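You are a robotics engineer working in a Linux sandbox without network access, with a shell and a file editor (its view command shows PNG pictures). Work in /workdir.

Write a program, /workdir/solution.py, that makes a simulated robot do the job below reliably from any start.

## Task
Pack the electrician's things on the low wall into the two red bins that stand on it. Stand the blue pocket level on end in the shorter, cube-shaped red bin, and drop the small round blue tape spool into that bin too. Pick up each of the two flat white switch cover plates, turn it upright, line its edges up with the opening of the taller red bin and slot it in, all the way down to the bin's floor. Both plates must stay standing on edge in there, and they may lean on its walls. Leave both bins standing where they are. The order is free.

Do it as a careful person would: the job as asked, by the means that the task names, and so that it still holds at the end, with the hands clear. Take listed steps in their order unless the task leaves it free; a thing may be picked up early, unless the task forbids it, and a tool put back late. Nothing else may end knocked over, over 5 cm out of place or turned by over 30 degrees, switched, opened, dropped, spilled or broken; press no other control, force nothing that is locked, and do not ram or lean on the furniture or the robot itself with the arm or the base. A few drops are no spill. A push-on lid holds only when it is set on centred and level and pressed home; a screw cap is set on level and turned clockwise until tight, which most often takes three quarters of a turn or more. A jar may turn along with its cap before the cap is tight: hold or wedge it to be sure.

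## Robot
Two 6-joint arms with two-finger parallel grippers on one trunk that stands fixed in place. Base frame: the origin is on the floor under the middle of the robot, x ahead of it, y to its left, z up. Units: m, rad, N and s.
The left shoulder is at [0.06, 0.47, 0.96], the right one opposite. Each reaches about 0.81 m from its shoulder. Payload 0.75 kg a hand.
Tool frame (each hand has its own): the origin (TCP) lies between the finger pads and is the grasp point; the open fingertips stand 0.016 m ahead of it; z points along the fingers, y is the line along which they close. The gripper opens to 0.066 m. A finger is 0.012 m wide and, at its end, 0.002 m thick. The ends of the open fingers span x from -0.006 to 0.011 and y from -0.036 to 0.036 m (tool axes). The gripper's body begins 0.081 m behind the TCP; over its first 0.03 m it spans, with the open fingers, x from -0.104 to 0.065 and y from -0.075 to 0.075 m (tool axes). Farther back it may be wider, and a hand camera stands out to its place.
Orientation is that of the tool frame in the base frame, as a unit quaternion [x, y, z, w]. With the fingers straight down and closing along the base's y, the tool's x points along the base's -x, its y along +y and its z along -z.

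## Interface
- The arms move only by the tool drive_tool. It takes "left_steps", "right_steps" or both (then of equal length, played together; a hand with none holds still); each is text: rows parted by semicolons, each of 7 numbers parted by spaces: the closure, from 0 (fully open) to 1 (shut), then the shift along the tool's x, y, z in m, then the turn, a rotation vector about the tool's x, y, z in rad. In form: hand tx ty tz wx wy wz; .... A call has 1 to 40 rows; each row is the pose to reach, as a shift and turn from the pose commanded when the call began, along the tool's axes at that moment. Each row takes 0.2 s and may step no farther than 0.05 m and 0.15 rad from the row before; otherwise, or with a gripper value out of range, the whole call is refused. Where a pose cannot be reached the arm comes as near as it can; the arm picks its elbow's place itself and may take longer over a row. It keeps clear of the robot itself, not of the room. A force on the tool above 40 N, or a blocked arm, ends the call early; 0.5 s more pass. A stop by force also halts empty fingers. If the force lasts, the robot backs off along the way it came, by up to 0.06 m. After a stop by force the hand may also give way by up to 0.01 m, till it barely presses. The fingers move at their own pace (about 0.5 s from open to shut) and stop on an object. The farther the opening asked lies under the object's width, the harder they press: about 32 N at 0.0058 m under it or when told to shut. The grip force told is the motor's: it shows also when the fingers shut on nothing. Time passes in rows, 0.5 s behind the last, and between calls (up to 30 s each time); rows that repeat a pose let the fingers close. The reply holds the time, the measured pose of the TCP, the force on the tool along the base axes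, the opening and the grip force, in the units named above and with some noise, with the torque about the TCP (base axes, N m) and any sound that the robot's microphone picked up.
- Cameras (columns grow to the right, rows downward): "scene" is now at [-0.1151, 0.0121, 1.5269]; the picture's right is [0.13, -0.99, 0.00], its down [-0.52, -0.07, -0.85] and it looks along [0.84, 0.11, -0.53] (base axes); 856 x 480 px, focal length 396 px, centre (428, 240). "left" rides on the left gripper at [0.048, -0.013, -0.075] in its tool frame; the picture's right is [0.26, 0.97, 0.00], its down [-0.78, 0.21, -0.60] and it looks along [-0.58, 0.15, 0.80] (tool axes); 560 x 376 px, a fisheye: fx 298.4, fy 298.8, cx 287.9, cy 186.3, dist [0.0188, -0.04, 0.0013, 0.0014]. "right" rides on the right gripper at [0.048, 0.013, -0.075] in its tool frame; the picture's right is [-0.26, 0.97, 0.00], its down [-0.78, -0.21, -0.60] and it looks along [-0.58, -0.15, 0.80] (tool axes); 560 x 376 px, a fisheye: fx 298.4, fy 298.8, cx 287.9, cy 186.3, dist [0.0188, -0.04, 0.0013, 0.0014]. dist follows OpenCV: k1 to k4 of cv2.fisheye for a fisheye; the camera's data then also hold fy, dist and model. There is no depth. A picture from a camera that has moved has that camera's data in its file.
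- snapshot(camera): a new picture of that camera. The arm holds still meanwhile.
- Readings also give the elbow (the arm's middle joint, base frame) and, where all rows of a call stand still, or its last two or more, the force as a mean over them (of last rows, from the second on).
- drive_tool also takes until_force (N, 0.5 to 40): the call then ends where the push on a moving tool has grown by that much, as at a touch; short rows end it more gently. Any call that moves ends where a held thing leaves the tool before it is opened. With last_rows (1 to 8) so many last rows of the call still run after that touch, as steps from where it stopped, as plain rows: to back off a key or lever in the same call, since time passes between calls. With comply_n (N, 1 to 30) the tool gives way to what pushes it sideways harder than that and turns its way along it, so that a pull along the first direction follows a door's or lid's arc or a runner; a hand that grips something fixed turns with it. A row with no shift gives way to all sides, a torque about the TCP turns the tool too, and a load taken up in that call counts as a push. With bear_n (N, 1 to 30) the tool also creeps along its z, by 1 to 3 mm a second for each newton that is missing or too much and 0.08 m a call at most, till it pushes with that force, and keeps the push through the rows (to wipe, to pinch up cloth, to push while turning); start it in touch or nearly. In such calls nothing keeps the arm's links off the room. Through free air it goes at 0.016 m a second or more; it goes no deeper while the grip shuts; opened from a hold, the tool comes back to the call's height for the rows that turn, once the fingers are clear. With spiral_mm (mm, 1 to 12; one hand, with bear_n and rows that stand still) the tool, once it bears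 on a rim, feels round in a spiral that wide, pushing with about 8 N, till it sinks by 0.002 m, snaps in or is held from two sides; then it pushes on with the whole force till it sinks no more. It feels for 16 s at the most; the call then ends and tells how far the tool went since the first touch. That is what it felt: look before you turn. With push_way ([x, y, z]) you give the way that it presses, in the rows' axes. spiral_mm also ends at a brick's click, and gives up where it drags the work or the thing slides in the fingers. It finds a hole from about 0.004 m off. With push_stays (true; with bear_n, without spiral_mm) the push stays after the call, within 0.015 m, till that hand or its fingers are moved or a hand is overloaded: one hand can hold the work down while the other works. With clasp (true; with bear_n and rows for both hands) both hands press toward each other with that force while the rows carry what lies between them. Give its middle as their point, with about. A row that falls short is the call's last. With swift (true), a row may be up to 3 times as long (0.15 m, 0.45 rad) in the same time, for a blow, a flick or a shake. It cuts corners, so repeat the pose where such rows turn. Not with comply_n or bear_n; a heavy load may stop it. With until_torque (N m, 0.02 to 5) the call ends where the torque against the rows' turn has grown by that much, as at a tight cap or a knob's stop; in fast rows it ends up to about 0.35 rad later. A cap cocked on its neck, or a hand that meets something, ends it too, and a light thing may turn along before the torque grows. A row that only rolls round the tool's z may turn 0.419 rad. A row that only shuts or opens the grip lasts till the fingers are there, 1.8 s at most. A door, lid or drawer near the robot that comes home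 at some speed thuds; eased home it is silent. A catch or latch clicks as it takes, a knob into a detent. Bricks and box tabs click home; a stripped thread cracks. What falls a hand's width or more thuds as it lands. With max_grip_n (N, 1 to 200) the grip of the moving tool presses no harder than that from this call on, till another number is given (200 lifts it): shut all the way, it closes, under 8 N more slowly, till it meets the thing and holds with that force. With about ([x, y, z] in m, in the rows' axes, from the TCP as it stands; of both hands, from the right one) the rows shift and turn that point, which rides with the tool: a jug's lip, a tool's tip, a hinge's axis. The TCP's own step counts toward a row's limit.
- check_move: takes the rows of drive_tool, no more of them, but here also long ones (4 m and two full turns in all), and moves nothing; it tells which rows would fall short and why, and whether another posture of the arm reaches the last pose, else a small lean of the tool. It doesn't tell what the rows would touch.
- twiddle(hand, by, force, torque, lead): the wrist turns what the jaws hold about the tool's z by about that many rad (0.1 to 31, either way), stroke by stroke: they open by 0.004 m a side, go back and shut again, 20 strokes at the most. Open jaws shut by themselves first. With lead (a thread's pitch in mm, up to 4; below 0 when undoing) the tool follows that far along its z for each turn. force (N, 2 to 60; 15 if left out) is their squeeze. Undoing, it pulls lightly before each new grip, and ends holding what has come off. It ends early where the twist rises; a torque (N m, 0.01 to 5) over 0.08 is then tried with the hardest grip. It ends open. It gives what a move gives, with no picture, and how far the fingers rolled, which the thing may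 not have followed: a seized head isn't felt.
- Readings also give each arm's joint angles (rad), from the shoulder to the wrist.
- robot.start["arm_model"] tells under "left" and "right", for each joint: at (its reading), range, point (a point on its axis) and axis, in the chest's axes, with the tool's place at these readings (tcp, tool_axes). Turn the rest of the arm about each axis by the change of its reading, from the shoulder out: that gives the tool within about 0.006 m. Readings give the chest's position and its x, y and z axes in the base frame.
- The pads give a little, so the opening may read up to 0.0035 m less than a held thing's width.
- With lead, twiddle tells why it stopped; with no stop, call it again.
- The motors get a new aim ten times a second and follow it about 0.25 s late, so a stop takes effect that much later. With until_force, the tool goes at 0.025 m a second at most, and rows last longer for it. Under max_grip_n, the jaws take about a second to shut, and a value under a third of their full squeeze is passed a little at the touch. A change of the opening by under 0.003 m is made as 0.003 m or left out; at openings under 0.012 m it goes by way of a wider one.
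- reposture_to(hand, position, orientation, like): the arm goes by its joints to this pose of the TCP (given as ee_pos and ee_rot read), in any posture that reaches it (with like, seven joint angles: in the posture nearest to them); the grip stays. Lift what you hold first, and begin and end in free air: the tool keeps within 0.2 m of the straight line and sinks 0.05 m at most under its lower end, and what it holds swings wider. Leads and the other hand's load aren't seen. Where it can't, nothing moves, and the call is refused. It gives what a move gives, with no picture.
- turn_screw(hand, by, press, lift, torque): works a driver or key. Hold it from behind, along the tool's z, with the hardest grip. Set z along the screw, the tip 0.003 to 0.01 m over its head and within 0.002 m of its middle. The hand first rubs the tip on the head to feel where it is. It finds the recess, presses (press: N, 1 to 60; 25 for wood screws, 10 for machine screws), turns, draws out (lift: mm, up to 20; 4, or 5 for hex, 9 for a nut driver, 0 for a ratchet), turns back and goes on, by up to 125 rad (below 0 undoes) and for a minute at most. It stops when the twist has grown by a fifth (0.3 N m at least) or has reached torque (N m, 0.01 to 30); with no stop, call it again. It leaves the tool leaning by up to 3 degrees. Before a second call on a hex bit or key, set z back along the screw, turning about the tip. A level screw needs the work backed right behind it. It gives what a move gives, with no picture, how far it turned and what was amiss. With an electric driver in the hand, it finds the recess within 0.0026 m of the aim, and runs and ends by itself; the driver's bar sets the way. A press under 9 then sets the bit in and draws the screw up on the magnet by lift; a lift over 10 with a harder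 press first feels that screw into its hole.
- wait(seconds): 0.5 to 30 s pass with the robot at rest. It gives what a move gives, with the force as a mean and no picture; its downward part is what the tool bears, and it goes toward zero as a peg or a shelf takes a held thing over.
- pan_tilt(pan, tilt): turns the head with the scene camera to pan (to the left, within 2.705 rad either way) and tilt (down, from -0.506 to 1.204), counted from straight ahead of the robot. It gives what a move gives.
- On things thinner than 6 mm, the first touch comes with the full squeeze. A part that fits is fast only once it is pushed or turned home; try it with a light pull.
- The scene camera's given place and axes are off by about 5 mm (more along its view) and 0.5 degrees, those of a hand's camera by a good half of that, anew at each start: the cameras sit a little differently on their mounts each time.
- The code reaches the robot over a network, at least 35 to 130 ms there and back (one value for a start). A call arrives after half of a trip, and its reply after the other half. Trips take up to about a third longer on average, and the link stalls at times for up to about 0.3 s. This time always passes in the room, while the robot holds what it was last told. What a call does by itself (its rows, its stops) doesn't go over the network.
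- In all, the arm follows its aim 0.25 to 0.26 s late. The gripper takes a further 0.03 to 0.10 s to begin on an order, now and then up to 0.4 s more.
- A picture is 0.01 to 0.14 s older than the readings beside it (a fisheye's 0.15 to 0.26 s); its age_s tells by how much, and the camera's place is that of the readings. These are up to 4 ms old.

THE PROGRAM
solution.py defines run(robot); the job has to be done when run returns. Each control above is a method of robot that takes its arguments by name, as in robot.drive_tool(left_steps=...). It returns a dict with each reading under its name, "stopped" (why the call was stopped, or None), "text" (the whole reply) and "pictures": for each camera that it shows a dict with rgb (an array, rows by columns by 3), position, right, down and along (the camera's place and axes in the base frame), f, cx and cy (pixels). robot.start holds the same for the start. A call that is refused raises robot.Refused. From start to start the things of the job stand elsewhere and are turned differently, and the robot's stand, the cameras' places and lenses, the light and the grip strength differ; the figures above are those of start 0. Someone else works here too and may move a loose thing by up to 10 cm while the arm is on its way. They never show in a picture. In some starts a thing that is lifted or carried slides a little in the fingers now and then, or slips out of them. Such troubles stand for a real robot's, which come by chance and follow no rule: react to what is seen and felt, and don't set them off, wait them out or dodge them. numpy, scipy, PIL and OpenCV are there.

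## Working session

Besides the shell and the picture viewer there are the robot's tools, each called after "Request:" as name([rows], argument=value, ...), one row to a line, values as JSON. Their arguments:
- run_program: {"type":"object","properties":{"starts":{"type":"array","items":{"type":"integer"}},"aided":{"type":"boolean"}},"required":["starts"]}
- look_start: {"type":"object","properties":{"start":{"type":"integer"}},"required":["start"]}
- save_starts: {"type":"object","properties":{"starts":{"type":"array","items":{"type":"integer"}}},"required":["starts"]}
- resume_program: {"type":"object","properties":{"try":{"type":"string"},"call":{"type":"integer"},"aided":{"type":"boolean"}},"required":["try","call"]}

Start 0 reads:
time_s: 0.0
left_ee_pos: [0.2497, 0.6601, 1.1474]
left_ee_rot: [-0.001, 1.0, -0.01, -0.011]
left_contact_force: [0.5, -0.2, 0.0]
left_wrist_torque: [0.01, -0.01, -0.01]
left_finger_gap: 0.066
left_gripper_force: 0.1
left_joint angles: [-0.785, -0.243, 0.0, 1.538, -0.002, 1.874, -0.785]
left_elbow: [0.05, 0.46, 1.2661]
right_ee_pos: [0.2701, -0.1059, 1.153]
right_ee_rot: [-0.001, 1.0, -0.005, -0.003]
right_contact_force: [-0.1, 0.3, -0.2]
right_wrist_torque: [0.01, 0.01, 0.01]
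right_finger_gap: 0.066
right_gripper_force: 0.0
right_joint angles: [1.047, 0.321, 0.0, 0.813, 0.0, 2.019, 1.045]
right_elbow: [0.1348, -0.339, 1.2261]
chest position: [-0.0002, -0.0001, 0.9597]
chest axes: [[1.0, 0.0, 0.0], [0.0, 1.0, 0.0], [0.0, 0.0, 1.0]]
head pan, tilt: [0.131, 0.555]
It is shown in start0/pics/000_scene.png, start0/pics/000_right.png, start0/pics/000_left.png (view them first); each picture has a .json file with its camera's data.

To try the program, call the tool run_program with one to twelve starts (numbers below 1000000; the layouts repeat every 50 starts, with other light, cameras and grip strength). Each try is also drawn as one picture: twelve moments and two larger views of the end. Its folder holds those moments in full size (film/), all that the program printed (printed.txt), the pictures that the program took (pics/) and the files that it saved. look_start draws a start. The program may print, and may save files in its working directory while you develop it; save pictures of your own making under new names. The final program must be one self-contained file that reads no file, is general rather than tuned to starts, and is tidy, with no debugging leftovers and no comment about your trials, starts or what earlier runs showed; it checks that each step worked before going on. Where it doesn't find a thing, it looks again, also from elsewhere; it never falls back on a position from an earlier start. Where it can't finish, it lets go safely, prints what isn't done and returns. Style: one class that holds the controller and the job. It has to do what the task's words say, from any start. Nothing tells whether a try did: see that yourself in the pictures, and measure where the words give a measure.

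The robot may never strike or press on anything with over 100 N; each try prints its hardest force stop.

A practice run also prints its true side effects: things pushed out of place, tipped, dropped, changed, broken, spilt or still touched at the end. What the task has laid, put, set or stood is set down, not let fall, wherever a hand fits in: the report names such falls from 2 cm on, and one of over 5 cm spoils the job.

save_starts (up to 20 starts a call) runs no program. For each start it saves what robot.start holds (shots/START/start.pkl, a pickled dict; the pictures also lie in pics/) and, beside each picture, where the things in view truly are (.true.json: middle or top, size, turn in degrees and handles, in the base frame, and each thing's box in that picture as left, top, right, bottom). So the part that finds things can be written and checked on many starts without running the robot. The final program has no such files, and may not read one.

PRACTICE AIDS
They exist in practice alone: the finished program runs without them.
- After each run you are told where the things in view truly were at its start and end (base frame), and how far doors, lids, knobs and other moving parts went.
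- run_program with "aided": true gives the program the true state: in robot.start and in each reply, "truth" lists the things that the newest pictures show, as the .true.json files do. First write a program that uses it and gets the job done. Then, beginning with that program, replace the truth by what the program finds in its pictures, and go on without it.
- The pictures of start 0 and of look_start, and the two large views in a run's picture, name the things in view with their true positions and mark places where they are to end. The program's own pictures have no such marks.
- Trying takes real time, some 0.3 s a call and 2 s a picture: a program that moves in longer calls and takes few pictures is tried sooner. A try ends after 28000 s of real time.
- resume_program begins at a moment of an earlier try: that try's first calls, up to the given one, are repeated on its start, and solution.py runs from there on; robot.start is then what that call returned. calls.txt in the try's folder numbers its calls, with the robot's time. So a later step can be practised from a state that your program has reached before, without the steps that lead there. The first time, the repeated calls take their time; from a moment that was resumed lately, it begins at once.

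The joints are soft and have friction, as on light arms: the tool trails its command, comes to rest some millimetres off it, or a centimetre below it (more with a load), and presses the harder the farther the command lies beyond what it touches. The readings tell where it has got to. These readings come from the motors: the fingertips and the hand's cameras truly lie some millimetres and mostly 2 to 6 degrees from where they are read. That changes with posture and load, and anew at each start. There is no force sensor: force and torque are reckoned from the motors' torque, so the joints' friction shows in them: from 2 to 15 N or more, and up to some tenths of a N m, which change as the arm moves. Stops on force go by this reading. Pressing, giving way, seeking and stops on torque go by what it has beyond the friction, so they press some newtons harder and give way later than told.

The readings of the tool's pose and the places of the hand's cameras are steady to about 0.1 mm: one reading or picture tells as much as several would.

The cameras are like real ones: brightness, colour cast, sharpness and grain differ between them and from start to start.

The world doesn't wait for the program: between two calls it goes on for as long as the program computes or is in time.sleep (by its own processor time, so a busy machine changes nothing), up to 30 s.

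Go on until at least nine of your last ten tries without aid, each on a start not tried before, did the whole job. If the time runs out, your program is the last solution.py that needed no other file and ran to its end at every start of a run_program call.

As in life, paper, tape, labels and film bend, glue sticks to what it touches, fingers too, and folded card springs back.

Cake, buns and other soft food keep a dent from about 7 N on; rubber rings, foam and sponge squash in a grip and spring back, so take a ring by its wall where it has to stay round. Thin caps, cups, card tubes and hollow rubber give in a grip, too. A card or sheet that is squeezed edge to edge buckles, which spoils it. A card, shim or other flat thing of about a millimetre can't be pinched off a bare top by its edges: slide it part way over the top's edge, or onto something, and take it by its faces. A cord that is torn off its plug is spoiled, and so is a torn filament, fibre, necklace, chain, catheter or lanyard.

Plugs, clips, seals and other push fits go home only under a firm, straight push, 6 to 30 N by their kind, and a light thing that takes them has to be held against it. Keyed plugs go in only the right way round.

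```bash
cd /workdir; ls -laR . | head -50; cat start0/pics/*.json; nproc; free -g; python3 -c "import numpy, scipy, cv2, PIL; print(numpy.__version__, scipy.__version__, cv2.__version__, PIL.__version__)"; python3 --version
```

```text
.:
total 16
drwxr-xr-x  4 agent agent 4096 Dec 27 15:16 .
drwxr-xr-x 22 root  root  4096 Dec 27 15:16 ..
drwxr-xr-x  2 agent agent 4096 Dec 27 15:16 pics
drwxr-xr-x  3 agent agent 4096 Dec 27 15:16 start0

./pics:
total 8
drwxr-xr-x 2 agent agent 4096 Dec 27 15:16 .
drwxr-xr-x 4 agent agent 4096 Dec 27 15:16 ..

./start0:
total 12
drwxr-xr-x 3 agent agent 4096 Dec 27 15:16 .
drwxr-xr-x 4 agent agent 4096 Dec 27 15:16 ..
drwxr-xr-x 2 agent agent 4096 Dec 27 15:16 pics

./start0/pics:
total 1136
drwxr-xr-x 2 agent agent   4096 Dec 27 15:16 .
drwxr-xr-x 3 agent agent   4096 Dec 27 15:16 ..
-rw-r--r-- 1 agent agent    273 Jan  1  1970 000_left.json
-rw-r--r-- 1 agent agent 249073 Jan  1  1970 000_left.png
-rw-r--r-- 1 agent agent    274 Jan  1  1970 000_right.json
-rw-r--r-- 1 agent agent 321917 Jan  1  1970 000_right.png
-rw-r--r-- 1 agent agent    197 Jan  1  1970 000_scene.json
-rw-r--r-- 1 agent agent 566811 Jan  1  1970 000_scene.png
{"position": [0.2026, 0.6494, 1.2245], "right": [-0.2574, 0.9662, -0.0146], "down": [0.7875, 0.2186, 0.5761], "along": [0.5599, 0.1367, -0.8172], "f": 298.4, "cx": 287.9, "cy": 186.3, "fy": 298.8, "dist": [0.0188, -0.04, 0.0013, 0.0014], "model": "fisheye", "age_s": 0.181}{"position": [0.2228, -0.0918, 1.2283], "right": [0.2551, 0.9668, -0.013], "down": [0.7792, -0.1975, 0.5948], "along": [0.5726, -0.1619, -0.8038], "f": 298.4, "cx": 287.9, "cy": 186.3, "fy": 298.8, "dist": [0.0188, -0.04, 0.0013, 0.0014], "model": "fisheye", "age_s": 0.203}{"position": [-0.1151, 0.0121, 1.5269], "right": [0.1308, -0.9914, 0.0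], "down": [-0.523, -0.069, -0.8495], "along": [0.8422, 0.1111, -0.5276], "f": 396.2, "cx": 428.0, "cy": 240.0, "age_s": 0.109}2
               total        used        free      shared  buff/cache   available
Mem:               3           0           3           0           0           3
Swap:              0           0           0
2.3.5 1.16.1 4.12.0 12.3.0
Python 3.13.15
```

View /workdir/start0/pics/000_scene.png

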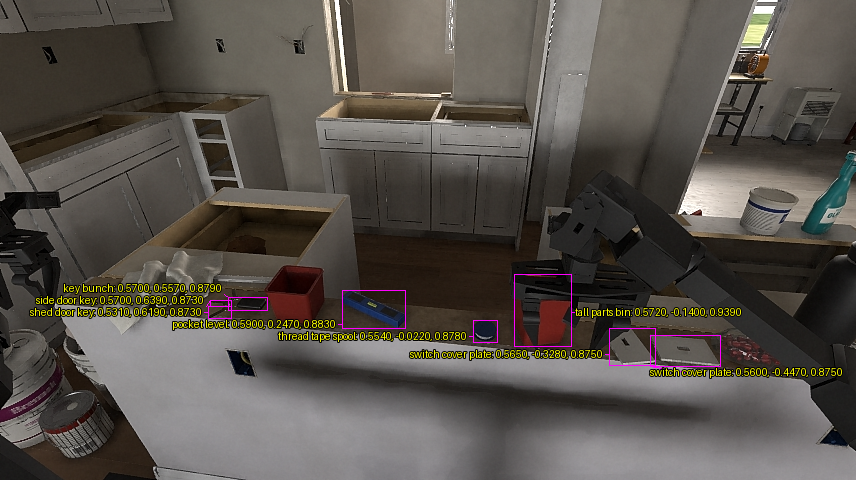

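View /workdir/start0/pics/000_right.png

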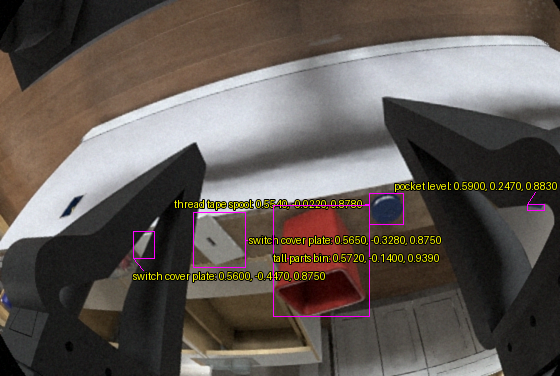

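View /workdir/start0/pics/000_left.png

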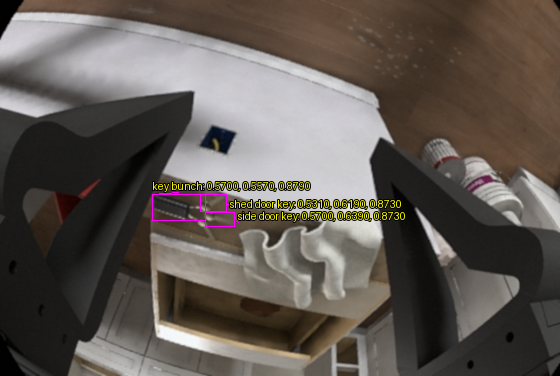

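Request:
save_starts(starts=[0,1,2,3,4,5,6,7,8,9,10,11,12,13,14,15,16,17,18,19])

```text
shots/0: start.pkl, pics/000_scene.true.json, pics/000_right.true.json, pics/000_left.true.json
shots/1: start.pkl, pics/000_scene.true.json, pics/000_right.true.json, pics/000_left.true.json
shots/2: start.pkl, pics/000_scene.true.json, pics/000_right.true.json, pics/000_left.true.json
shots/3: start.pkl, pics/000_scene.true.json, pics/000_right.true.json, pics/000_left.true.json
shots/4: start.pkl, pics/000_scene.true.json, pics/000_right.true.json, pics/000_left.true.json
shots/5: start.pkl, pics/000_scene.true.json, pics/000_right.true.json, pics/000_left.true.json
shots/6: start.pkl, pics/000_scene.true.json, pics/000_right.true.json, pics/000_left.true.json
shots/7: start.pkl, pics/000_scene.true.json, pics/000_right.true.json, pics/000_left.true.json
shots/8: start.pkl, pics/000_scene.true.json, pics/000_right.true.json, pics/000_left.true.json
shots/9: start.pkl, pics/000_scene.true.json, pics/000_right.true.json, pics/000_left.true.json
shots/10: start.pkl, pics/000_scene.true.json, pics/000_right.true.json, pics/000_left.true.json
shots/11: start.pkl, pics/000_scene.true.json, pics/000_right.true.json, pics/000_left.true.json
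shots/12: start.pkl, pics/000_scene.true.json, pics/000_right.true.json, pics/000_left.true.json
shots/13: start.pkl, pics/000_scene.true.json, pics/000_right.true.json, pics/000_left.true.json
shots/14: start.pkl, pics/000_scene.true.json, pics/000_right.true.json, pics/000_left.true.json
shots/15: start.pkl, pics/000_scene.true.json, pics/000_right.true.json, pics/000_left.true.json
shots/16: start.pkl, pics/000_scene.true.json, pics/000_right.true.json, pics/000_left.true.json
shots/17: start.pkl, pics/000_scene.true.json, pics/000_right.true.json, pics/000_left.true.json
shots/18: start.pkl, pics/000_scene.true.json, pics/000_right.true.json, pics/000_left.true.json
shots/19: start.pkl, pics/000_scene.true.json, pics/000_right.true.json, pics/000_left.true.json
```

Request:
look_start(start=1)

```text
time_s: 0.0
left_ee_pos: [0.2634, 0.1219, 1.1531]
left_ee_rot: [0.0, 1.0, 0.005, -0.004]
left_contact_force: [0.3, -0.2, 1.0]
left_wrist_torque: [-0.01, -0.02, 0.04]
left_finger_gap: 0.0659
left_gripper_force: 0.0
left_joint angles: [1.042, 0.241, 0.0, 0.935, 0.0, 1.979, 1.04]
left_elbow: [0.125, 0.3581, 1.237]
right_ee_pos: [0.2715, -0.1027, 1.1532]
right_ee_rot: [0.0, 1.0, -0.005, -0.003]
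right_contact_force: [-1.1, -0.5, -0.9]
right_wrist_torque: [0.06, -0.02, 0.0]
right_finger_gap: 0.0659
right_gripper_force: 0.1
right_joint angles: [1.049, 0.339, 0.0, 0.787, 0.0, 2.03, 1.049]
right_elbow: [0.1381, -0.3351, 1.2232]
chest position: [-0.0, -0.0002, 0.9601]
chest axes: [[1.0, -0.0002, 0.0], [0.0002, 1.0, 0.0], [0.0, 0.0, 1.0]]
head pan, tilt: [-0.152, 0.812]
pictures: runs/002_start1/pics/000_scene.png, runs/002_start1/pics/000_right.png, runs/002_start1/pics/000_left.png
```

```bash
cd /workdir; ls -R shots/0; cat shots/0/pics/000_scene.true.json; echo; python3 -c "
import pickle,numpy as np
s=pickle.load(open('shots/0/start.pkl','rb'))
def show(d,ind=0):
    for k,v in d.items():
        if isinstance(v,dict): print(' '*ind,k); show(v,ind+2)
        elif isinstance(v,np.ndarray): print(' '*ind,k,v.shape,v.dtype)
        else: print(' '*ind,k,repr(v))
show(s)
"
```

```text
shots/0:
pics
start.pkl

shots/0/pics:
000_left.json
000_left.png
000_left.true.json
000_right.json
000_right.png
000_right.true.json
000_scene.json
000_scene.png
000_scene.true.json
{"time_s": 0.0, "things": [{"name": "pocket level", "centre": [0.59, 0.247, 0.883], "size": [0.17, 0.032, 0.022], "yaw": 66.0, "tilt": 0, "foot_top_z": [0.872, 0.894], "box": [342, 290, 405, 328]}, {"name": "thread tape spool", "centre": [0.554, -0.022, 0.878], "size": [0.052, 0.052, 0.013], "yaw": -22.0, "tilt": 0, "foot_top_z": [0.872, 0.885], "box": [473, 320, 497, 342]}, {"name": "switch cover plate", "centre": [0.565, -0.328, 0.875], "size": [0.114, 0.07, 0.006], "yaw": 14.0, "tilt": 0, "foot_top_z": [0.872, 0.877], "box": [609, 328, 655, 365]}, {"name": "switch cover plate", "centre": [0.56, -0.447, 0.875], "size": [0.114, 0.07, 0.006], "yaw": -90.0, "tilt": 0, "foot_top_z": [0.872, 0.877], "box": [650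, 335, 720, 366]}, {"name": "tall parts bin", "centre": [0.572, -0.14, 0.939], "size": [0.098, 0.088, 0.135], "yaw": 105.0, "tilt": 0, "foot_top_z": [0.872, 1.007], "box": [514, 274, 571, 346]}, {"name": "shed door key", "centre": [0.531, 0.619, 0.873], "moves": "turns", "axis": [0.0, 0.0, 1.0], "pivot": [0.558, 0.601, 0.873], "now": -0.0, "shut_open": [-22.0, 22.0], "box": [208, 306, 231, 318]}, {"name": "side door key", "centre": [0.57, 0.639, 0.873], "moves": "turns", "axis": [0.0, 0.0, 1.0], "pivot": [0.57, 0.607, 0.873], "now": 0.0, "shut_open": [-22.0, 22.0], "box": [210, 300, 231, 306]}, {"name": "key bunch", "centre": [0.57, 0.557, 0.879], "size": [0.085, 0.032, 0.014], "yaw": -90.0, "tilt": 0, "foot_top_z": [0.872, 0.886], "box": [228, 297, 267, 310]}]}
 stopped None
 text 'time_s: 0.0\nleft_ee_pos: [0.2497, 0.6601, 1.1474]\nleft_ee_rot: [-0.001, 1.0, -0.01, -0.011]\nleft_contact_force: [0.5, -0.2, 0.0]\nleft_wrist_torque: [0.01, -0.01, -0.01]\nleft_finger_gap: 0.066\nleft_gripper_force: 0.1\nleft_joint angles: [-0.785, -0.243, 0.0, 1.538, -0.002, 1.874, -0.785]\nleft_elbow: [0.05, 0.46, 1.2661]\nright_ee_pos: [0.2701, -0.1059, 1.153]\nright_ee_rot: [-0.001, 1.0, -0.005, -0.003]\nright_contact_force: [-0.1, 0.3, -0.2]\nright_wrist_torque: [0.01, 0.01, 0.01]\nright_finger_gap: 0.066\nright_gripper_force: 0.0\nright_joint angles: [1.047, 0.321, 0.0, 0.813, 0.0, 2.019, 1.045]\nright_elbow: [0.1348, -0.339, 1.2261]\nchest position: [-0.0002, -0.0001, 0.9597]\nchest axes: [[1.0, 0.0, 0.0], [0.0, 1.0, 0.0], [0.0, 0.0, 1.0]]\nhead pan, tilt: [0.131, 0.555]'
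 time_s 0.0
 left_ee_pos [0.2497, 0.6601, 1.1474]
 left_ee_rot [-0.001, 1.0, -0.01, -0.011]
 left_contact_force [0.5, -0.2, 0.0]
 left_wrist_torque [0.01, -0.01, -0.01]
 left_finger_gap 0.066
 left_gripper_force 0.1
 left_joint angles [-0.785, -0.243, 0.0, 1.538, -0.002, 1.874, -0.785]
 left_elbow [0.05, 0.46, 1.2661]
 right_ee_pos [0.2701, -0.1059, 1.153]
 right_ee_rot [-0.001, 1.0, -0.005, -0.003]
 right_contact_force [-0.1, 0.3, -0.2]
 right_wrist_torque [0.01, 0.01, 0.01]
 right_finger_gap 0.066
 right_gripper_force 0.0
 right_joint angles [1.047, 0.321, 0.0, 0.813, 0.0, 2.019, 1.045]
 right_elbow [0.1348, -0.339, 1.2261]
 chest position [-0.0002, -0.0001, 0.9597]
 chest axes [[1.0, 0.0, 0.0], [0.0, 1.0, 0.0], [0.0, 0.0, 1.0]]
 head pan, tilt [0.131, 0.555]
 pictures
   scene
     position (3,) float64
     right (3,) float64
     down (3,) float64
     along (3,) float64
     f 396.2
     cx 428.0
     cy 240.0
     age_s 0.109
     rgb (480, 856, 3) uint8
   right
     position (3,) float64
     right (3,) float64
     down (3,) float64
     along (3,) float64
     f 298.4
     cx 287.9
     cy 186.3
     fy 298.8
     dist (4,) float64
     model 'fisheye'
     age_s 0.203
     rgb (376, 560, 3) uint8
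   left
     position (3,) float64
     right (3,) float64
     down (3,) float64
     along (3,) float64
     f 298.4
     cx 287.9
     cy 186.3
     fy 298.8
     dist (4,) float64
     model 'fisheye'
     age_s 0.181
     rgb (376, 560, 3) uint8
 arm_model
   left
     at [-0.78575, -0.24225, 0.00017, 1.53781, -0.00175, 1.87501, -0.7854]
     range [[-3.05433, 3.05433], [-1.81514, 1.22173], [0.0, 0.0], [0.03491, 3.10669], [-3.05433, 3.05433], [-1.8326, 2.19911], [-3.05433, 3.05433]]
     point [[0.06, 0.47, -0.0481], [0.06, 0.47, 0.0], [0.06, 0.47, 0.0], [0.05, 0.46, 0.3055], [0.1861, 0.5962, 0.3599], [0.2541, 0.6642, 0.387], [0.2518, 0.6622, 0.2823]]
     axis [[0.0, 0.0, -1.0], [-0.7074, 0.7068, 0.0], [0.0, 0.0, 0.0], [-0.7074, 0.7068, 0.0], [-0.6803, -0.6808, -0.2716], [-0.7077, 0.7065, 0.0016], [0.0217, 0.0195, 0.9996]]
     slides [False, False, False, False, False, False, False]
     tcp [0.2498, 0.6603, 0.1874]
     tool_axes [[-0.9998, -0.0015, 0.0209], [-0.0019, 0.9998, -0.0194], [-0.0209, -0.0195, -0.9996]]
   right
     at [1.04737, 0.32027, 0.0, 0.81402, 0.00035, 2.01987, 1.04545]
     range [[-3.05433, 3.05433], [-1.81514, 1.22173], [0.0, 0.0], [0.03491, 3.10669], [-3.05433, 3.05433], [-1.8326, 2.19911], [-3.05433, 3.05433]]
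     point [[0.06, -0.47, -0.048], [0.06, -0.47, 0.0], [0.06, -0.47, 0.0], [0.1355, -0.3392, 0.266], [0.2261, -0.1822, 0.3505], [0.2714, -0.1038, 0.3928], [0.2707, -0.1049, 0.2881]]
     axis [[0.0, 0.0, 1.0], [-0.8661, 0.4999, 0.0], [0.0, 0.0, 0.0], [-0.8661, 0.4999, 0.0], [0.453, 0.7849, 0.4227], [-0.8662, 0.4998, 0.0003], [-0.0065, -0.0108, -0.9999]]
     slides [False, False, False, False, False, False, False]
     tcp [0.2702, -0.1059, 0.1931]
     tool_axes [[-1.0, -0.0012, 0.0058], [-0.0012, 0.9999, -0.0108], [-0.0058, -0.0108, -0.9999]]
```

View /workdir/runs/002_start1/pics/000_scene.png

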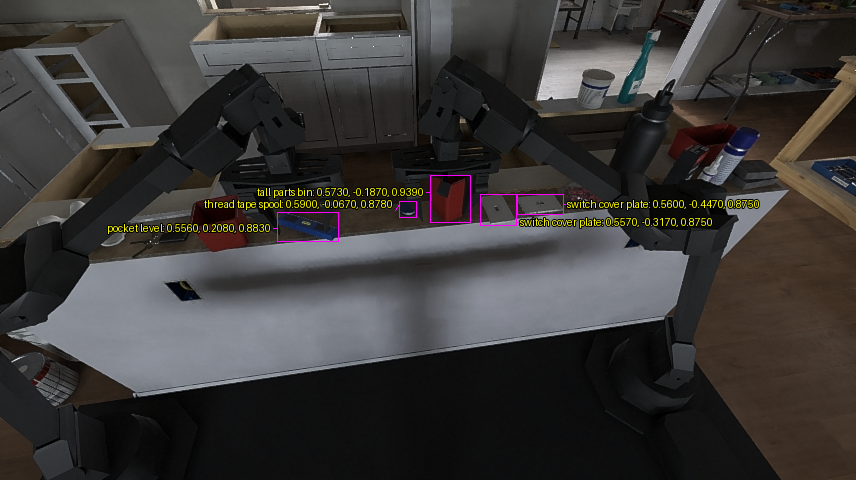

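```bash
cd /workdir; python3 -c "
import json,pickle
for s in range(20):
    th={}
    for c in ['scene','left','right']:
        for t in json.load(open(f'shots/{s}/pics/000_{c}.true.json'))['things']:
            th[(t['name'],tuple(t['centre']))]=t
    st=pickle.load(open(f'shots/{s}/start.pkl','rb'))
    print(s, st['left_ee_pos'],st['right_ee_pos'],st['head pan, tilt'], st['chest position'], st['pictures']['scene']['f'])
    for k,t in sorted(th.items(),key=lambda kv:-kv[0][1][1]):
        if 'door key' in k[0]: continue
        print('    ',t['name'],t['centre'],t.get('size'),t.get('yaw'),t.get('foot_top_z'))
"
```

```text
0 [0.2497, 0.6601, 1.1474] [0.2701, -0.1059, 1.153] [0.131, 0.555] [-0.0002, -0.0001, 0.9597] 396.2
     key bunch [0.57, 0.557, 0.879] [0.085, 0.032, 0.014] -90.0 [0.872, 0.886]
     pocket level [0.59, 0.247, 0.883] [0.17, 0.032, 0.022] 66.0 [0.872, 0.894]
     thread tape spool [0.554, -0.022, 0.878] [0.052, 0.052, 0.013] -22.0 [0.872, 0.885]
     tall parts bin [0.572, -0.14, 0.939] [0.098, 0.088, 0.135] 105.0 [0.872, 1.007]
     switch cover plate [0.565, -0.328, 0.875] [0.114, 0.07, 0.006] 14.0 [0.872, 0.877]
     switch cover plate [0.56, -0.447, 0.875] [0.114, 0.07, 0.006] -90.0 [0.872, 0.877]
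1 [0.2634, 0.1219, 1.1531] [0.2715, -0.1027, 1.1532] [-0.152, 0.812] [-0.0, -0.0002, 0.9601] 333.2
     pocket level [0.556, 0.208, 0.883] [0.17, 0.032, 0.022] -121.0 [0.872, 0.894]
     thread tape spool [0.59, -0.067, 0.878] [0.052, 0.052, 0.013] 108.0 [0.872, 0.885]
     tall parts bin [0.573, -0.187, 0.939] [0.098, 0.088, 0.135] 114.0 [0.872, 1.007]
     switch cover plate [0.557, -0.317, 0.875] [0.114, 0.07, 0.006] -178.0 [0.872, 0.877]
     switch cover plate [0.56, -0.447, 0.875] [0.114, 0.07, 0.006] -90.0 [0.872, 0.877]
2 [0.3058, 0.1799, 1.1535] [0.2804, -0.0747, 1.1529] [-0.049, 0.607] [-0.0001, -0.0001, 0.9599] 373.0
     parts bin [0.57, 0.42, 0.919] [0.1, 0.1, 0.095] -90.0 [0.872, 0.967]
     pocket level [0.589, 0.236, 0.883] [0.17, 0.032, 0.022] -106.0 [0.872, 0.894]
     thread tape spool [0.569, 0.048, 0.878] [0.052, 0.052, 0.013] 177.0 [0.872, 0.885]
     tall parts bin [0.561, -0.18, 0.939] [0.098, 0.088, 0.135] -25.0 [0.872, 1.007]
     switch cover plate [0.55, -0.33, 0.875] [0.114, 0.07, 0.006] -90.0 [0.872, 0.877]
     switch cover plate [0.56, -0.447, 0.875] [0.114, 0.07, 0.006] -90.0 [0.872, 0.877]
3 [0.304, 0.1824, 1.1539] [0.27, -0.1063, 1.153] [0.096, 0.819] [-0.0001, 0.0001, 0.9601] 398.2
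     parts bin [0.568, 0.413, 0.919] [0.1, 0.1, 0.095] 9.0 [0.872, 0.967]
     pocket level [0.576, 0.231, 0.883] [0.17, 0.032, 0.022] 65.0 [0.872, 0.894]
     thread tape spool [0.541, 0.019, 0.878] [0.052, 0.052, 0.013] 45.0 [0.872, 0.885]
     tall parts bin [0.556, -0.091, 0.939] [0.098, 0.088, 0.135] 22.0 [0.872, 1.007]
     switch cover plate [0.591, -0.273, 0.875] [0.114, 0.07, 0.006] -80.0 [0.872, 0.877]
     switch cover plate [0.56, -0.416, 0.875] [0.114, 0.07, 0.006] -144.0 [0.872, 0.877]
4 [0.2803, 0.0752, 1.1525] [0.2667, -0.1146, 1.154] [-0.014, 0.552] [0.0002, 0.0, 0.96] 300.4
     pocket level [0.59, 0.138, 0.883] [0.17, 0.032, 0.022] 106.0 [0.872, 0.894]
     thread tape spool [0.598, -0.091, 0.878] [0.052, 0.052, 0.013] -3.0 [0.872, 0.885]
     tall parts bin [0.57, -0.25, 0.939] [0.098, 0.088, 0.135] -90.0 [0.872, 1.007]
     switch cover plate [0.55, -0.38, 0.875] [0.114, 0.07, 0.006] -90.0 [0.872, 0.877]
     switch cover plate [0.56, -0.497, 0.875] [0.114, 0.07, 0.006] -90.0 [0.872, 0.877]
5 [0.2428, 0.6681, 1.1449] [0.2728, -0.0977, 1.1529] [0.129, 0.628] [0.0002, 0.0001, 0.96] 332.2
     key bunch [0.57, 0.557, 0.879] [0.085, 0.032, 0.014] -90.0 [0.872, 0.886]
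     pocket level [0.57, 0.271, 0.883] [0.17, 0.032, 0.022] -87.0 [0.872, 0.894]
     thread tape spool [0.562, 0.087, 0.878] [0.052, 0.052, 0.013] 61.0 [0.872, 0.885]
     tall parts bin [0.571, -0.123, 0.939] [0.098, 0.088, 0.135] -64.0 [0.872, 1.007]
     switch cover plate [0.576, -0.325, 0.875] [0.114, 0.07, 0.006] 169.0 [0.872, 0.877]
     switch cover plate [0.56, -0.447, 0.875] [0.114, 0.07, 0.006] -90.0 [0.872, 0.877]
6 [0.2403, 0.6699, 1.1436] [0.3007, -0.4705, 1.1583] [0.017, 0.597] [0.0001, -0.0002, 0.9599] 317.5
     key bunch [0.57, 0.557, 0.879] [0.085, 0.032, 0.014] -90.0 [0.872, 0.886]
     pocket level [0.58, 0.259, 0.883] [0.17, 0.032, 0.022] -92.0 [0.872, 0.894]
     thread tape spool [0.552, 0.081, 0.878] [0.052, 0.052, 0.013] -26.0 [0.872, 0.885]
     switch cover plate [0.562, -0.302, 0.875] [0.114, 0.07, 0.006] -1.0 [0.872, 0.877]
     switch cover plate [0.56, -0.447, 0.875] [0.114, 0.07, 0.006] -90.0 [0.872, 0.877]
     sealed wire nut pack [0.564, -0.576, 0.906] [0.135, 0.09, 0.069] -100.0 [0.872, 0.941]
     bottle cap [0.575, -0.69, 1.162] [0.066, 0.066, 0.08] -90.0 [1.122, 1.202]
     steel water bottle [0.575, -0.69, 0.997] [0.094, 0.094, 0.25] -90.0 [0.872, 1.122]
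7 [0.2616, 0.127, 1.1536] [0.2591, -0.1309, 1.1537] [0.208, 0.714] [0.0, 0.0001, 0.96] 342.2
     pocket level [0.557, 0.135, 0.883] [0.17, 0.032, 0.022] 55.0 [0.872, 0.894]
     thread tape spool [0.547, -0.023, 0.878] [0.052, 0.052, 0.013] 6.0 [0.872, 0.885]
     tall parts bin [0.552, -0.171, 0.939] [0.098, 0.088, 0.135] -82.0 [0.872, 1.007]
     switch cover plate [0.55, -0.33, 0.875] [0.114, 0.07, 0.006] -90.0 [0.872, 0.877]
     switch cover plate [0.56, -0.447, 0.875] [0.114, 0.07, 0.006] -90.0 [0.872, 0.877]
8 [0.2904, 0.2037, 1.1539] [0.3007, -0.4705, 1.158] [0.19, 0.826] [-0.0, 0.0001, 0.96] 358.8
     parts bin [0.558, 0.443, 0.919] [0.1, 0.1, 0.095] -87.0 [0.872, 0.967]
     pocket level [0.575, 0.28, 0.883] [0.17, 0.032, 0.022] 72.0 [0.872, 0.894]
     thread tape spool [0.599, 0.097, 0.878] [0.052, 0.052, 0.013] -99.0 [0.872, 0.885]
     tall parts bin [0.561, -0.069, 0.939] [0.098, 0.088, 0.135] -19.0 [0.872, 1.007]
     switch cover plate [0.568, -0.215, 0.875] [0.114, 0.07, 0.006] 48.0 [0.872, 0.877]
     switch cover plate [0.56, -0.397, 0.875] [0.114, 0.07, 0.006] -90.0 [0.872, 0.877]
     sealed wire nut pack [0.564, -0.526, 0.906] [0.135, 0.09, 0.069] -100.0 [0.872, 0.941]
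     bottle cap [0.575, -0.64, 1.162] [0.066, 0.066, 0.08] -90.0 [1.122, 1.202]
     steel water bottle [0.575, -0.64, 0.997] [0.094, 0.094, 0.25] -90.0 [0.872, 1.122]
9 [0.2476, 0.6636, 1.1473] [0.272, -0.1005, 1.1533] [0.042, 0.665] [-0.0001, -0.0, 0.9599] 323.7
     key bunch [0.57, 0.557, 0.879] [0.085, 0.032, 0.014] -90.0 [0.872, 0.886]
     pocket level [0.589, 0.232, 0.883] [0.17, 0.032, 0.022] -78.0 [0.872, 0.894]
     thread tape spool [0.545, -0.028, 0.878] [0.052, 0.052, 0.013] 140.0 [0.872, 0.885]
     tall parts bin [0.572, -0.144, 0.939] [0.098, 0.088, 0.135] -19.0 [0.872, 1.007]
     switch cover plate [0.559, -0.284, 0.875] [0.114, 0.07, 0.006] -126.0 [0.872, 0.877]
     switch cover plate [0.568, -0.424, 0.875] [0.114, 0.07, 0.006] -19.0 [0.872, 0.877]
10 [0.2618, 0.1264, 1.1532] [0.2803, -0.0747, 1.153] [-0.019, 0.881] [-0.0001, -0.0002, 0.9599] 375.6
     pocket level [0.586, 0.26, 0.883] [0.17, 0.032, 0.022] -78.0 [0.872, 0.894]
     thread tape spool [0.55, 0.095, 0.878] [0.052, 0.052, 0.013] -77.0 [0.872, 0.885]
     tall parts bin [0.579, -0.154, 0.939] [0.098, 0.088, 0.135] -94.0 [0.872, 1.007]
     switch cover plate [0.559, -0.317, 0.875] [0.114, 0.07, 0.006] 148.0 [0.872, 0.877]
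     switch cover plate [0.56, -0.447, 0.875] [0.114, 0.07, 0.006] -90.0 [0.872, 0.877]
11 [0.2673, 0.1144, 1.153] [0.2777, -0.0839, 1.1539] [0.099, 0.895] [0.0002, -0.0, 0.9601] 341.3
     pocket level [0.575, 0.204, 0.883] [0.17, 0.032, 0.022] 60.0 [0.872, 0.894]
     thread tape spool [0.577, 0.033, 0.878] [0.052, 0.052, 0.013] 3.0 [0.872, 0.885]
     tall parts bin [0.58, -0.07, 0.939] [0.098, 0.088, 0.135] -102.0 [0.872, 1.007]
     switch cover plate [0.55, -0.33, 0.875] [0.114, 0.07, 0.006] -90.0 [0.872, 0.877]
     switch cover plate [0.56, -0.447, 0.875] [0.114, 0.07, 0.006] -90.0 [0.872, 0.877]
12 [0.2384, 0.6717, 1.1453] [0.2767, -0.0876, 1.1534] [0.082, 0.894] [0.0, -0.0001, 0.9601] 307.5
     key bunch [0.57, 0.557, 0.879] [0.085, 0.032, 0.014] -90.0 [0.872, 0.886]
     pocket level [0.573, 0.269, 0.883] [0.17, 0.032, 0.022] -59.0 [0.872, 0.894]
     thread tape spool [0.583, 0.106, 0.878] [0.052, 0.052, 0.013] -150.0 [0.872, 0.885]
     tall parts bin [0.569, -0.069, 0.939] [0.098, 0.088, 0.135] -57.0 [0.872, 1.007]
     switch cover plate [0.55, -0.33, 0.875] [0.114, 0.07, 0.006] -90.0 [0.872, 0.877]
     switch cover plate [0.56, -0.447, 0.875] [0.114, 0.07, 0.006] -90.0 [0.872, 0.877]
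13 [0.3061, 0.1785, 1.1537] [0.2741, -0.0963, 1.1533] [-0.129, 0.613] [-0.0002, 0.0, 0.96] 399.4
     parts bin [0.57, 0.42, 0.919] [0.1, 0.1, 0.095] -90.0 [0.872, 0.967]
     pocket level [0.582, 0.254, 0.883] [0.17, 0.032, 0.022] 78.0 [0.872, 0.894]
     thread tape spool [0.561, 0.002, 0.878] [0.052, 0.052, 0.013] -40.0 [0.872, 0.885]
     tall parts bin [0.575, -0.171, 0.939] [0.098, 0.088, 0.135] 158.0 [0.872, 1.007]
     switch cover plate [0.55, -0.33, 0.875] [0.114, 0.07, 0.006] -90.0 [0.872, 0.877]
     switch cover plate [0.56, -0.447, 0.875] [0.114, 0.07, 0.006] -90.0 [0.872, 0.877]
14 [0.2919, 0.2017, 1.1539] [0.2719, -0.1013, 1.1532] [-0.101, 0.871] [0.0001, -0.0, 0.96] 345.9
     parts bin [0.574, 0.444, 0.919] [0.1, 0.1, 0.095] -93.0 [0.872, 0.967]
     pocket level [0.59, 0.243, 0.883] [0.17, 0.032, 0.022] -108.0 [0.872, 0.894]
     thread tape spool [0.567, 0.096, 0.878] [0.052, 0.052, 0.013] 119.0 [0.872, 0.885]
     tall parts bin [0.569, -0.055, 0.939] [0.098, 0.088, 0.135] 121.0 [0.872, 1.007]
     switch cover plate [0.563, -0.204, 0.875] [0.114, 0.07, 0.006] -134.0 [0.872, 0.877]
     switch cover plate [0.56, -0.447, 0.875] [0.114, 0.07, 0.006] -90.0 [0.872, 0.877]
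15 [0.275, 0.0929, 1.1529] [0.2725, -0.0997, 1.1528] [-0.063, 0.853] [0.0002, 0.0001, 0.96] 375.2
     pocket level [0.572, 0.197, 0.883] [0.17, 0.032, 0.022] -88.0 [0.872, 0.894]
     thread tape spool [0.596, 0.027, 0.878] [0.052, 0.052, 0.013] -145.0 [0.872, 0.885]
     tall parts bin [0.589, -0.13, 0.939] [0.098, 0.088, 0.135] -90.0 [0.872, 1.007]
     switch cover plate [0.557, -0.323, 0.875] [0.114, 0.07, 0.006] -2.0 [0.872, 0.877]
     switch cover plate [0.56, -0.447, 0.875] [0.114, 0.07, 0.006] -90.0 [0.872, 0.877]
16 [0.2632, 0.1233, 1.1529] [0.2746, -0.0936, 1.1535] [0.161, 0.874] [0.0001, 0.0, 0.96] 308.6
     pocket level [0.562, 0.23, 0.883] [0.17, 0.032, 0.022] -130.0 [0.872, 0.894]
     thread tape spool [0.594, -0.019, 0.878] [0.052, 0.052, 0.013] -150.0 [0.872, 0.885]
     tall parts bin [0.569, -0.126, 0.939] [0.098, 0.088, 0.135] 19.0 [0.872, 1.007]
     switch cover plate [0.557, -0.326, 0.875] [0.114, 0.07, 0.006] -179.0 [0.872, 0.877]
     switch cover plate [0.56, -0.447, 0.875] [0.114, 0.07, 0.006] -90.0 [0.872, 0.877]
17 [0.2779, 0.086, 1.1532] [0.2584, -0.132, 1.1532] [0.072, 0.576] [0.0001, -0.0, 0.96] 321.9
     pocket level [0.576, 0.192, 0.883] [0.17, 0.032, 0.022] -130.0 [0.872, 0.894]
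     thread tape spool [0.546, -0.07, 0.878] [0.052, 0.052, 0.013] -155.0 [0.872, 0.885]
     tall parts bin [0.586, -0.189, 0.939] [0.098, 0.088, 0.135] 179.0 [0.872, 1.007]
     switch cover plate [0.557, -0.31, 0.875] [0.114, 0.07, 0.006] 179.0 [0.872, 0.877]
     switch cover plate [0.56, -0.447, 0.875] [0.114, 0.07, 0.006] -90.0 [0.872, 0.877]
18 [0.2602, 0.1293, 1.1531] [0.2664, -0.1142, 1.1532] [0.175, 0.546] [0.0001, 0.0, 0.9601] 333.9
     pocket level [0.545, 0.228, 0.883] [0.17, 0.032, 0.022] -75.0 [0.872, 0.894]
     thread tape spool [0.54, 0.078, 0.878] [0.052, 0.052, 0.013] -79.0 [0.872, 0.885]
     tall parts bin [0.559, -0.105, 0.939] [0.098, 0.088, 0.135] 168.0 [0.872, 1.007]
     switch cover plate [0.569, -0.315, 0.875] [0.114, 0.07, 0.006] -172.0 [0.872, 0.877]
     switch cover plate [0.56, -0.447, 0.875] [0.114, 0.07, 0.006] -90.0 [0.872, 0.877]Traceback (most recent call last):
  File "<string>", line 7, in <module>
    th[(t['name'],tuple(t['centre']))]=t
                        ~^^^^^^^^^^
KeyError: 'centre'
```

Request:
save_starts(starts=[20,21,22,23,24,25,26,27,28,29])

```text
shots/20: start.pkl, pics/000_scene.true.json, pics/000_right.true.json, pics/000_left.true.json
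shots/21: start.pkl, pics/000_scene.true.json, pics/000_right.true.json, pics/000_left.true.json
shots/22: start.pkl, pics/000_scene.true.json, pics/000_right.true.json, pics/000_left.true.json
shots/23: start.pkl, pics/000_scene.true.json, pics/000_right.true.json, pics/000_left.true.json
shots/24: start.pkl, pics/000_scene.true.json, pics/000_right.true.json, pics/000_left.true.json
shots/25: start.pkl, pics/000_scene.true.json, pics/000_right.true.json, pics/000_left.true.json
shots/26: start.pkl, pics/000_scene.true.json, pics/000_right.true.json, pics/000_left.true.json
shots/27: start.pkl, pics/000_scene.true.json, pics/000_right.true.json, pics/000_left.true.json
shots/28: start.pkl, pics/000_scene.true.json, pics/000_right.true.json, pics/000_left.true.json
shots/29: start.pkl, pics/000_scene.true.json, pics/000_right.true.json, pics/000_left.true.json
```

```bash
cd /workdir; python3 -c "
import json,pickle
for s in range(19,30):
    th={}
    for c in ['scene','left','right']:
        for t in json.load(open(f'shots/{s}/pics/000_{c}.true.json'))['things']:
            if 'centre' not in t: print(t); continue
            th[(t['name'],tuple(t['centre']))]=t
    st=pickle.load(open(f'shots/{s}/start.pkl','rb'))
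    print(s, st['left_ee_pos'],st['right_ee_pos'],st['head pan, tilt'], st['pictures']['scene']['f'], st['pictures']['left']['f'], st['pictures']['left']['dist'])
    for k,t in sorted(th.items(),key=lambda kv:-kv[0][1][1]):
        if 'door key' in k[0]: continue
        print('    ',t['name'],t['centre'],t.get('yaw'))
"
python3 -c "
from PIL import Image
im=Image.open('/workdir/shots/8/pics/000_scene.png'); print(im.size)
im.crop((150,100,856,330)).resize((1412*1,460),Image.LANCZOS).save('/tmp/a.png')
"
```

```text
{'name': 'tall parts bin', 'top': [0.559, -0.169, 0.876], 'size': [0.078, 0.068], 'yaw': 156.0}
{'name': 'tall parts bin', 'top': [0.559, -0.169, 0.876], 'size': [0.078, 0.068], 'yaw': 156.0}
{'name': 'tall parts bin', 'top': [0.559, -0.169, 0.876], 'size': [0.078, 0.068], 'yaw': 156.0}
19 [0.2664, 0.1135, 1.1533] [0.2758, -0.0908, 1.1529] [0.138, 0.602] 288.5 298.4 [ 0.0188 -0.04    0.0013  0.0014]
     pocket level [0.529, 0.223, 0.883] 87.0
     thread tape spool [0.535, -0.034, 0.878] -168.0
     tall parts bin [0.559, -0.169, 0.939] 156.0
     switch cover plate [0.55, -0.33, 0.875] -90.0
     switch cover plate [0.56, -0.447, 0.875] -90.0
{'name': 'tall parts bin', 'top': [0.563, -0.102, 0.876], 'size': [0.078, 0.068], 'yaw': -78.0}
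{'name': 'tall parts bin', 'top': [0.563, -0.102, 0.876], 'size': [0.078, 0.068], 'yaw': -78.0}
{'name': 'tall parts bin', 'top': [0.563, -0.102, 0.876], 'size': [0.078, 0.068], 'yaw': -78.0}
20 [0.2392, 0.6714, 1.1456] [0.2784, -0.0828, 1.153] [0.082, 0.794] 360.8 298.4 [ 0.0188 -0.04    0.0013  0.0014]
     key bunch [0.57, 0.557, 0.879] -90.0
     pocket level [0.556, 0.284, 0.883] -93.0
     thread tape spool [0.567, 0.056, 0.878] -144.0
     tall parts bin [0.563, -0.102, 0.939] -78.0
     switch cover plate [0.545, -0.298, 0.875] 90.0
     switch cover plate [0.56, -0.447, 0.875] -90.0
21 [0.3052, 0.1804, 1.1542] [0.2792, -0.0803, 1.1527] [-0.103, 0.552] 395.6 298.4 [ 0.0188 -0.04    0.0013  0.0014]
     parts bin [0.57, 0.42, 0.919] -90.0
     pocket level [0.566, 0.233, 0.883] 93.0
     thread tape spool [0.539, 0.053, 0.878] -75.0
     tall parts bin [0.563, -0.175, 0.939] -137.0
     switch cover plate [0.55, -0.33, 0.875] -90.0
     switch cover plate [0.56, -0.447, 0.875] -90.0
22 [0.2672, 0.1127, 1.1526] [0.2674, -0.1119, 1.1536] [0.086, 0.724] 380.8 298.4 [ 0.0188 -0.04    0.0013  0.0014]
     pocket level [0.555, 0.202, 0.883] 58.0
     thread tape spool [0.574, 0.037, 0.878] -86.0
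     tall parts bin [0.566, -0.138, 0.939] 109.0
     switch cover plate [0.555, -0.291, 0.875] -100.0
     switch cover plate [0.56, -0.447, 0.875] -90.0
23 [0.2531, 0.6572, 1.1483] [0.2624, -0.1232, 1.1534] [0.099, 0.719] 369.6 298.4 [ 0.0188 -0.04    0.0013  0.0014]
     key bunch [0.57, 0.557, 0.879] -90.0
     pocket level [0.575, 0.262, 0.883] 106.0
     thread tape spool [0.56, -0.038, 0.878] -164.0
     tall parts bin [0.554, -0.196, 0.939] 78.0
     switch cover plate [0.55, -0.33, 0.875] -90.0
     switch cover plate [0.56, -0.447, 0.875] -90.0
24 [0.2496, 0.6613, 1.1457] [0.2788, -0.0803, 1.153] [-0.066, 0.873] 293.9 298.4 [ 0.0188 -0.04    0.0013  0.0014]
     key bunch [0.57, 0.557, 0.879] -90.0
     pocket level [0.588, 0.228, 0.883] -96.0
     thread tape spool [0.592, 0.05, 0.878] 126.0
     tall parts bin [0.562, -0.181, 0.939] -149.0
     switch cover plate [0.558, -0.317, 0.875] 157.0
     switch cover plate [0.56, -0.447, 0.875] -90.0
25 [0.2645, 0.1194, 1.1528] [0.2676, -0.1121, 1.1536] [0.159, 0.848] 380.9 298.4 [ 0.0188 -0.04    0.0013  0.0014]
     pocket level [0.56, 0.247, 0.883] -82.0
     thread tape spool [0.539, 0.116, 0.878] -95.0
     tall parts bin [0.573, -0.192, 0.939] -145.0
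     switch cover plate [0.55, -0.33, 0.875] -90.0
     switch cover plate [0.56, -0.447, 0.875] -90.0
26 [0.3059, 0.1806, 1.1537] [0.281, -0.0744, 1.1522] [-0.183, 0.768] 295.5 298.4 [ 0.0188 -0.04    0.0013  0.0014]
     parts bin [0.558, 0.366, 0.919] -162.0
     pocket level [0.567, 0.225, 0.883] -36.0
     thread tape spool [0.548, 0.081, 0.878] 180.0
     tall parts bin [0.577, -0.085, 0.939] 152.0
     switch cover plate [0.574, -0.28, 0.875] 95.0
     switch cover plate [0.56, -0.447, 0.875] -90.0
27 [0.2898, 0.204, 1.1539] [0.3008, -0.4701, 1.1583] [0.255, 0.752] 345.8 298.4 [ 0.0188 -0.04    0.0013  0.0014]
     pocket level [0.535, 0.306, 0.883] -83.0
     thread tape spool [0.599, 0.137, 0.878] -150.0
     tall parts bin [0.579, -0.007, 0.939] -128.0
     switch cover plate [0.55, -0.23, 0.875] -90.0
     switch cover plate [0.56, -0.347, 0.875] -90.0
     sealed wire nut pack [0.564, -0.476, 0.906] -100.0
     bottle cap [0.575, -0.59, 1.162] -90.0
     steel water bottle [0.575, -0.59, 0.997] -90.0
28 [0.2718, 0.2272, 1.154] [0.3004, -0.4697, 1.1586] [0.099, 0.808] 328.7 298.4 [ 0.0188 -0.04    0.0013  0.0014]
     pocket level [0.568, 0.386, 0.883] -141.0
     thread tape spool [0.583, 0.144, 0.878] 174.0
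     tall parts bin [0.586, 0.027, 0.939] -80.0
     switch cover plate [0.578, -0.133, 0.875] -156.0
     switch cover plate [0.571, -0.344, 0.875] 172.0
     sealed wire nut pack [0.564, -0.476, 0.906] -100.0
     bottle cap [0.575, -0.59, 1.162] -90.0
     steel water bottle [0.575, -0.59, 0.997] -90.0
29 [0.3065, 0.1779, 1.1543] [0.2766, -0.0883, 1.1526] [-0.073, 0.51] 303.2 298.4 [ 0.0188 -0.04    0.0013  0.0014]
     pocket level [0.568, 0.273, 0.883] -133.0
     thread tape spool [0.581, 0.12, 0.878] -47.0
     tall parts bin [0.564, -0.014, 0.939] 134.0
     switch cover plate [0.55, -0.28, 0.875] -90.0
     switch cover plate [0.56, -0.397, 0.875] -90.0
(856, 480)
```

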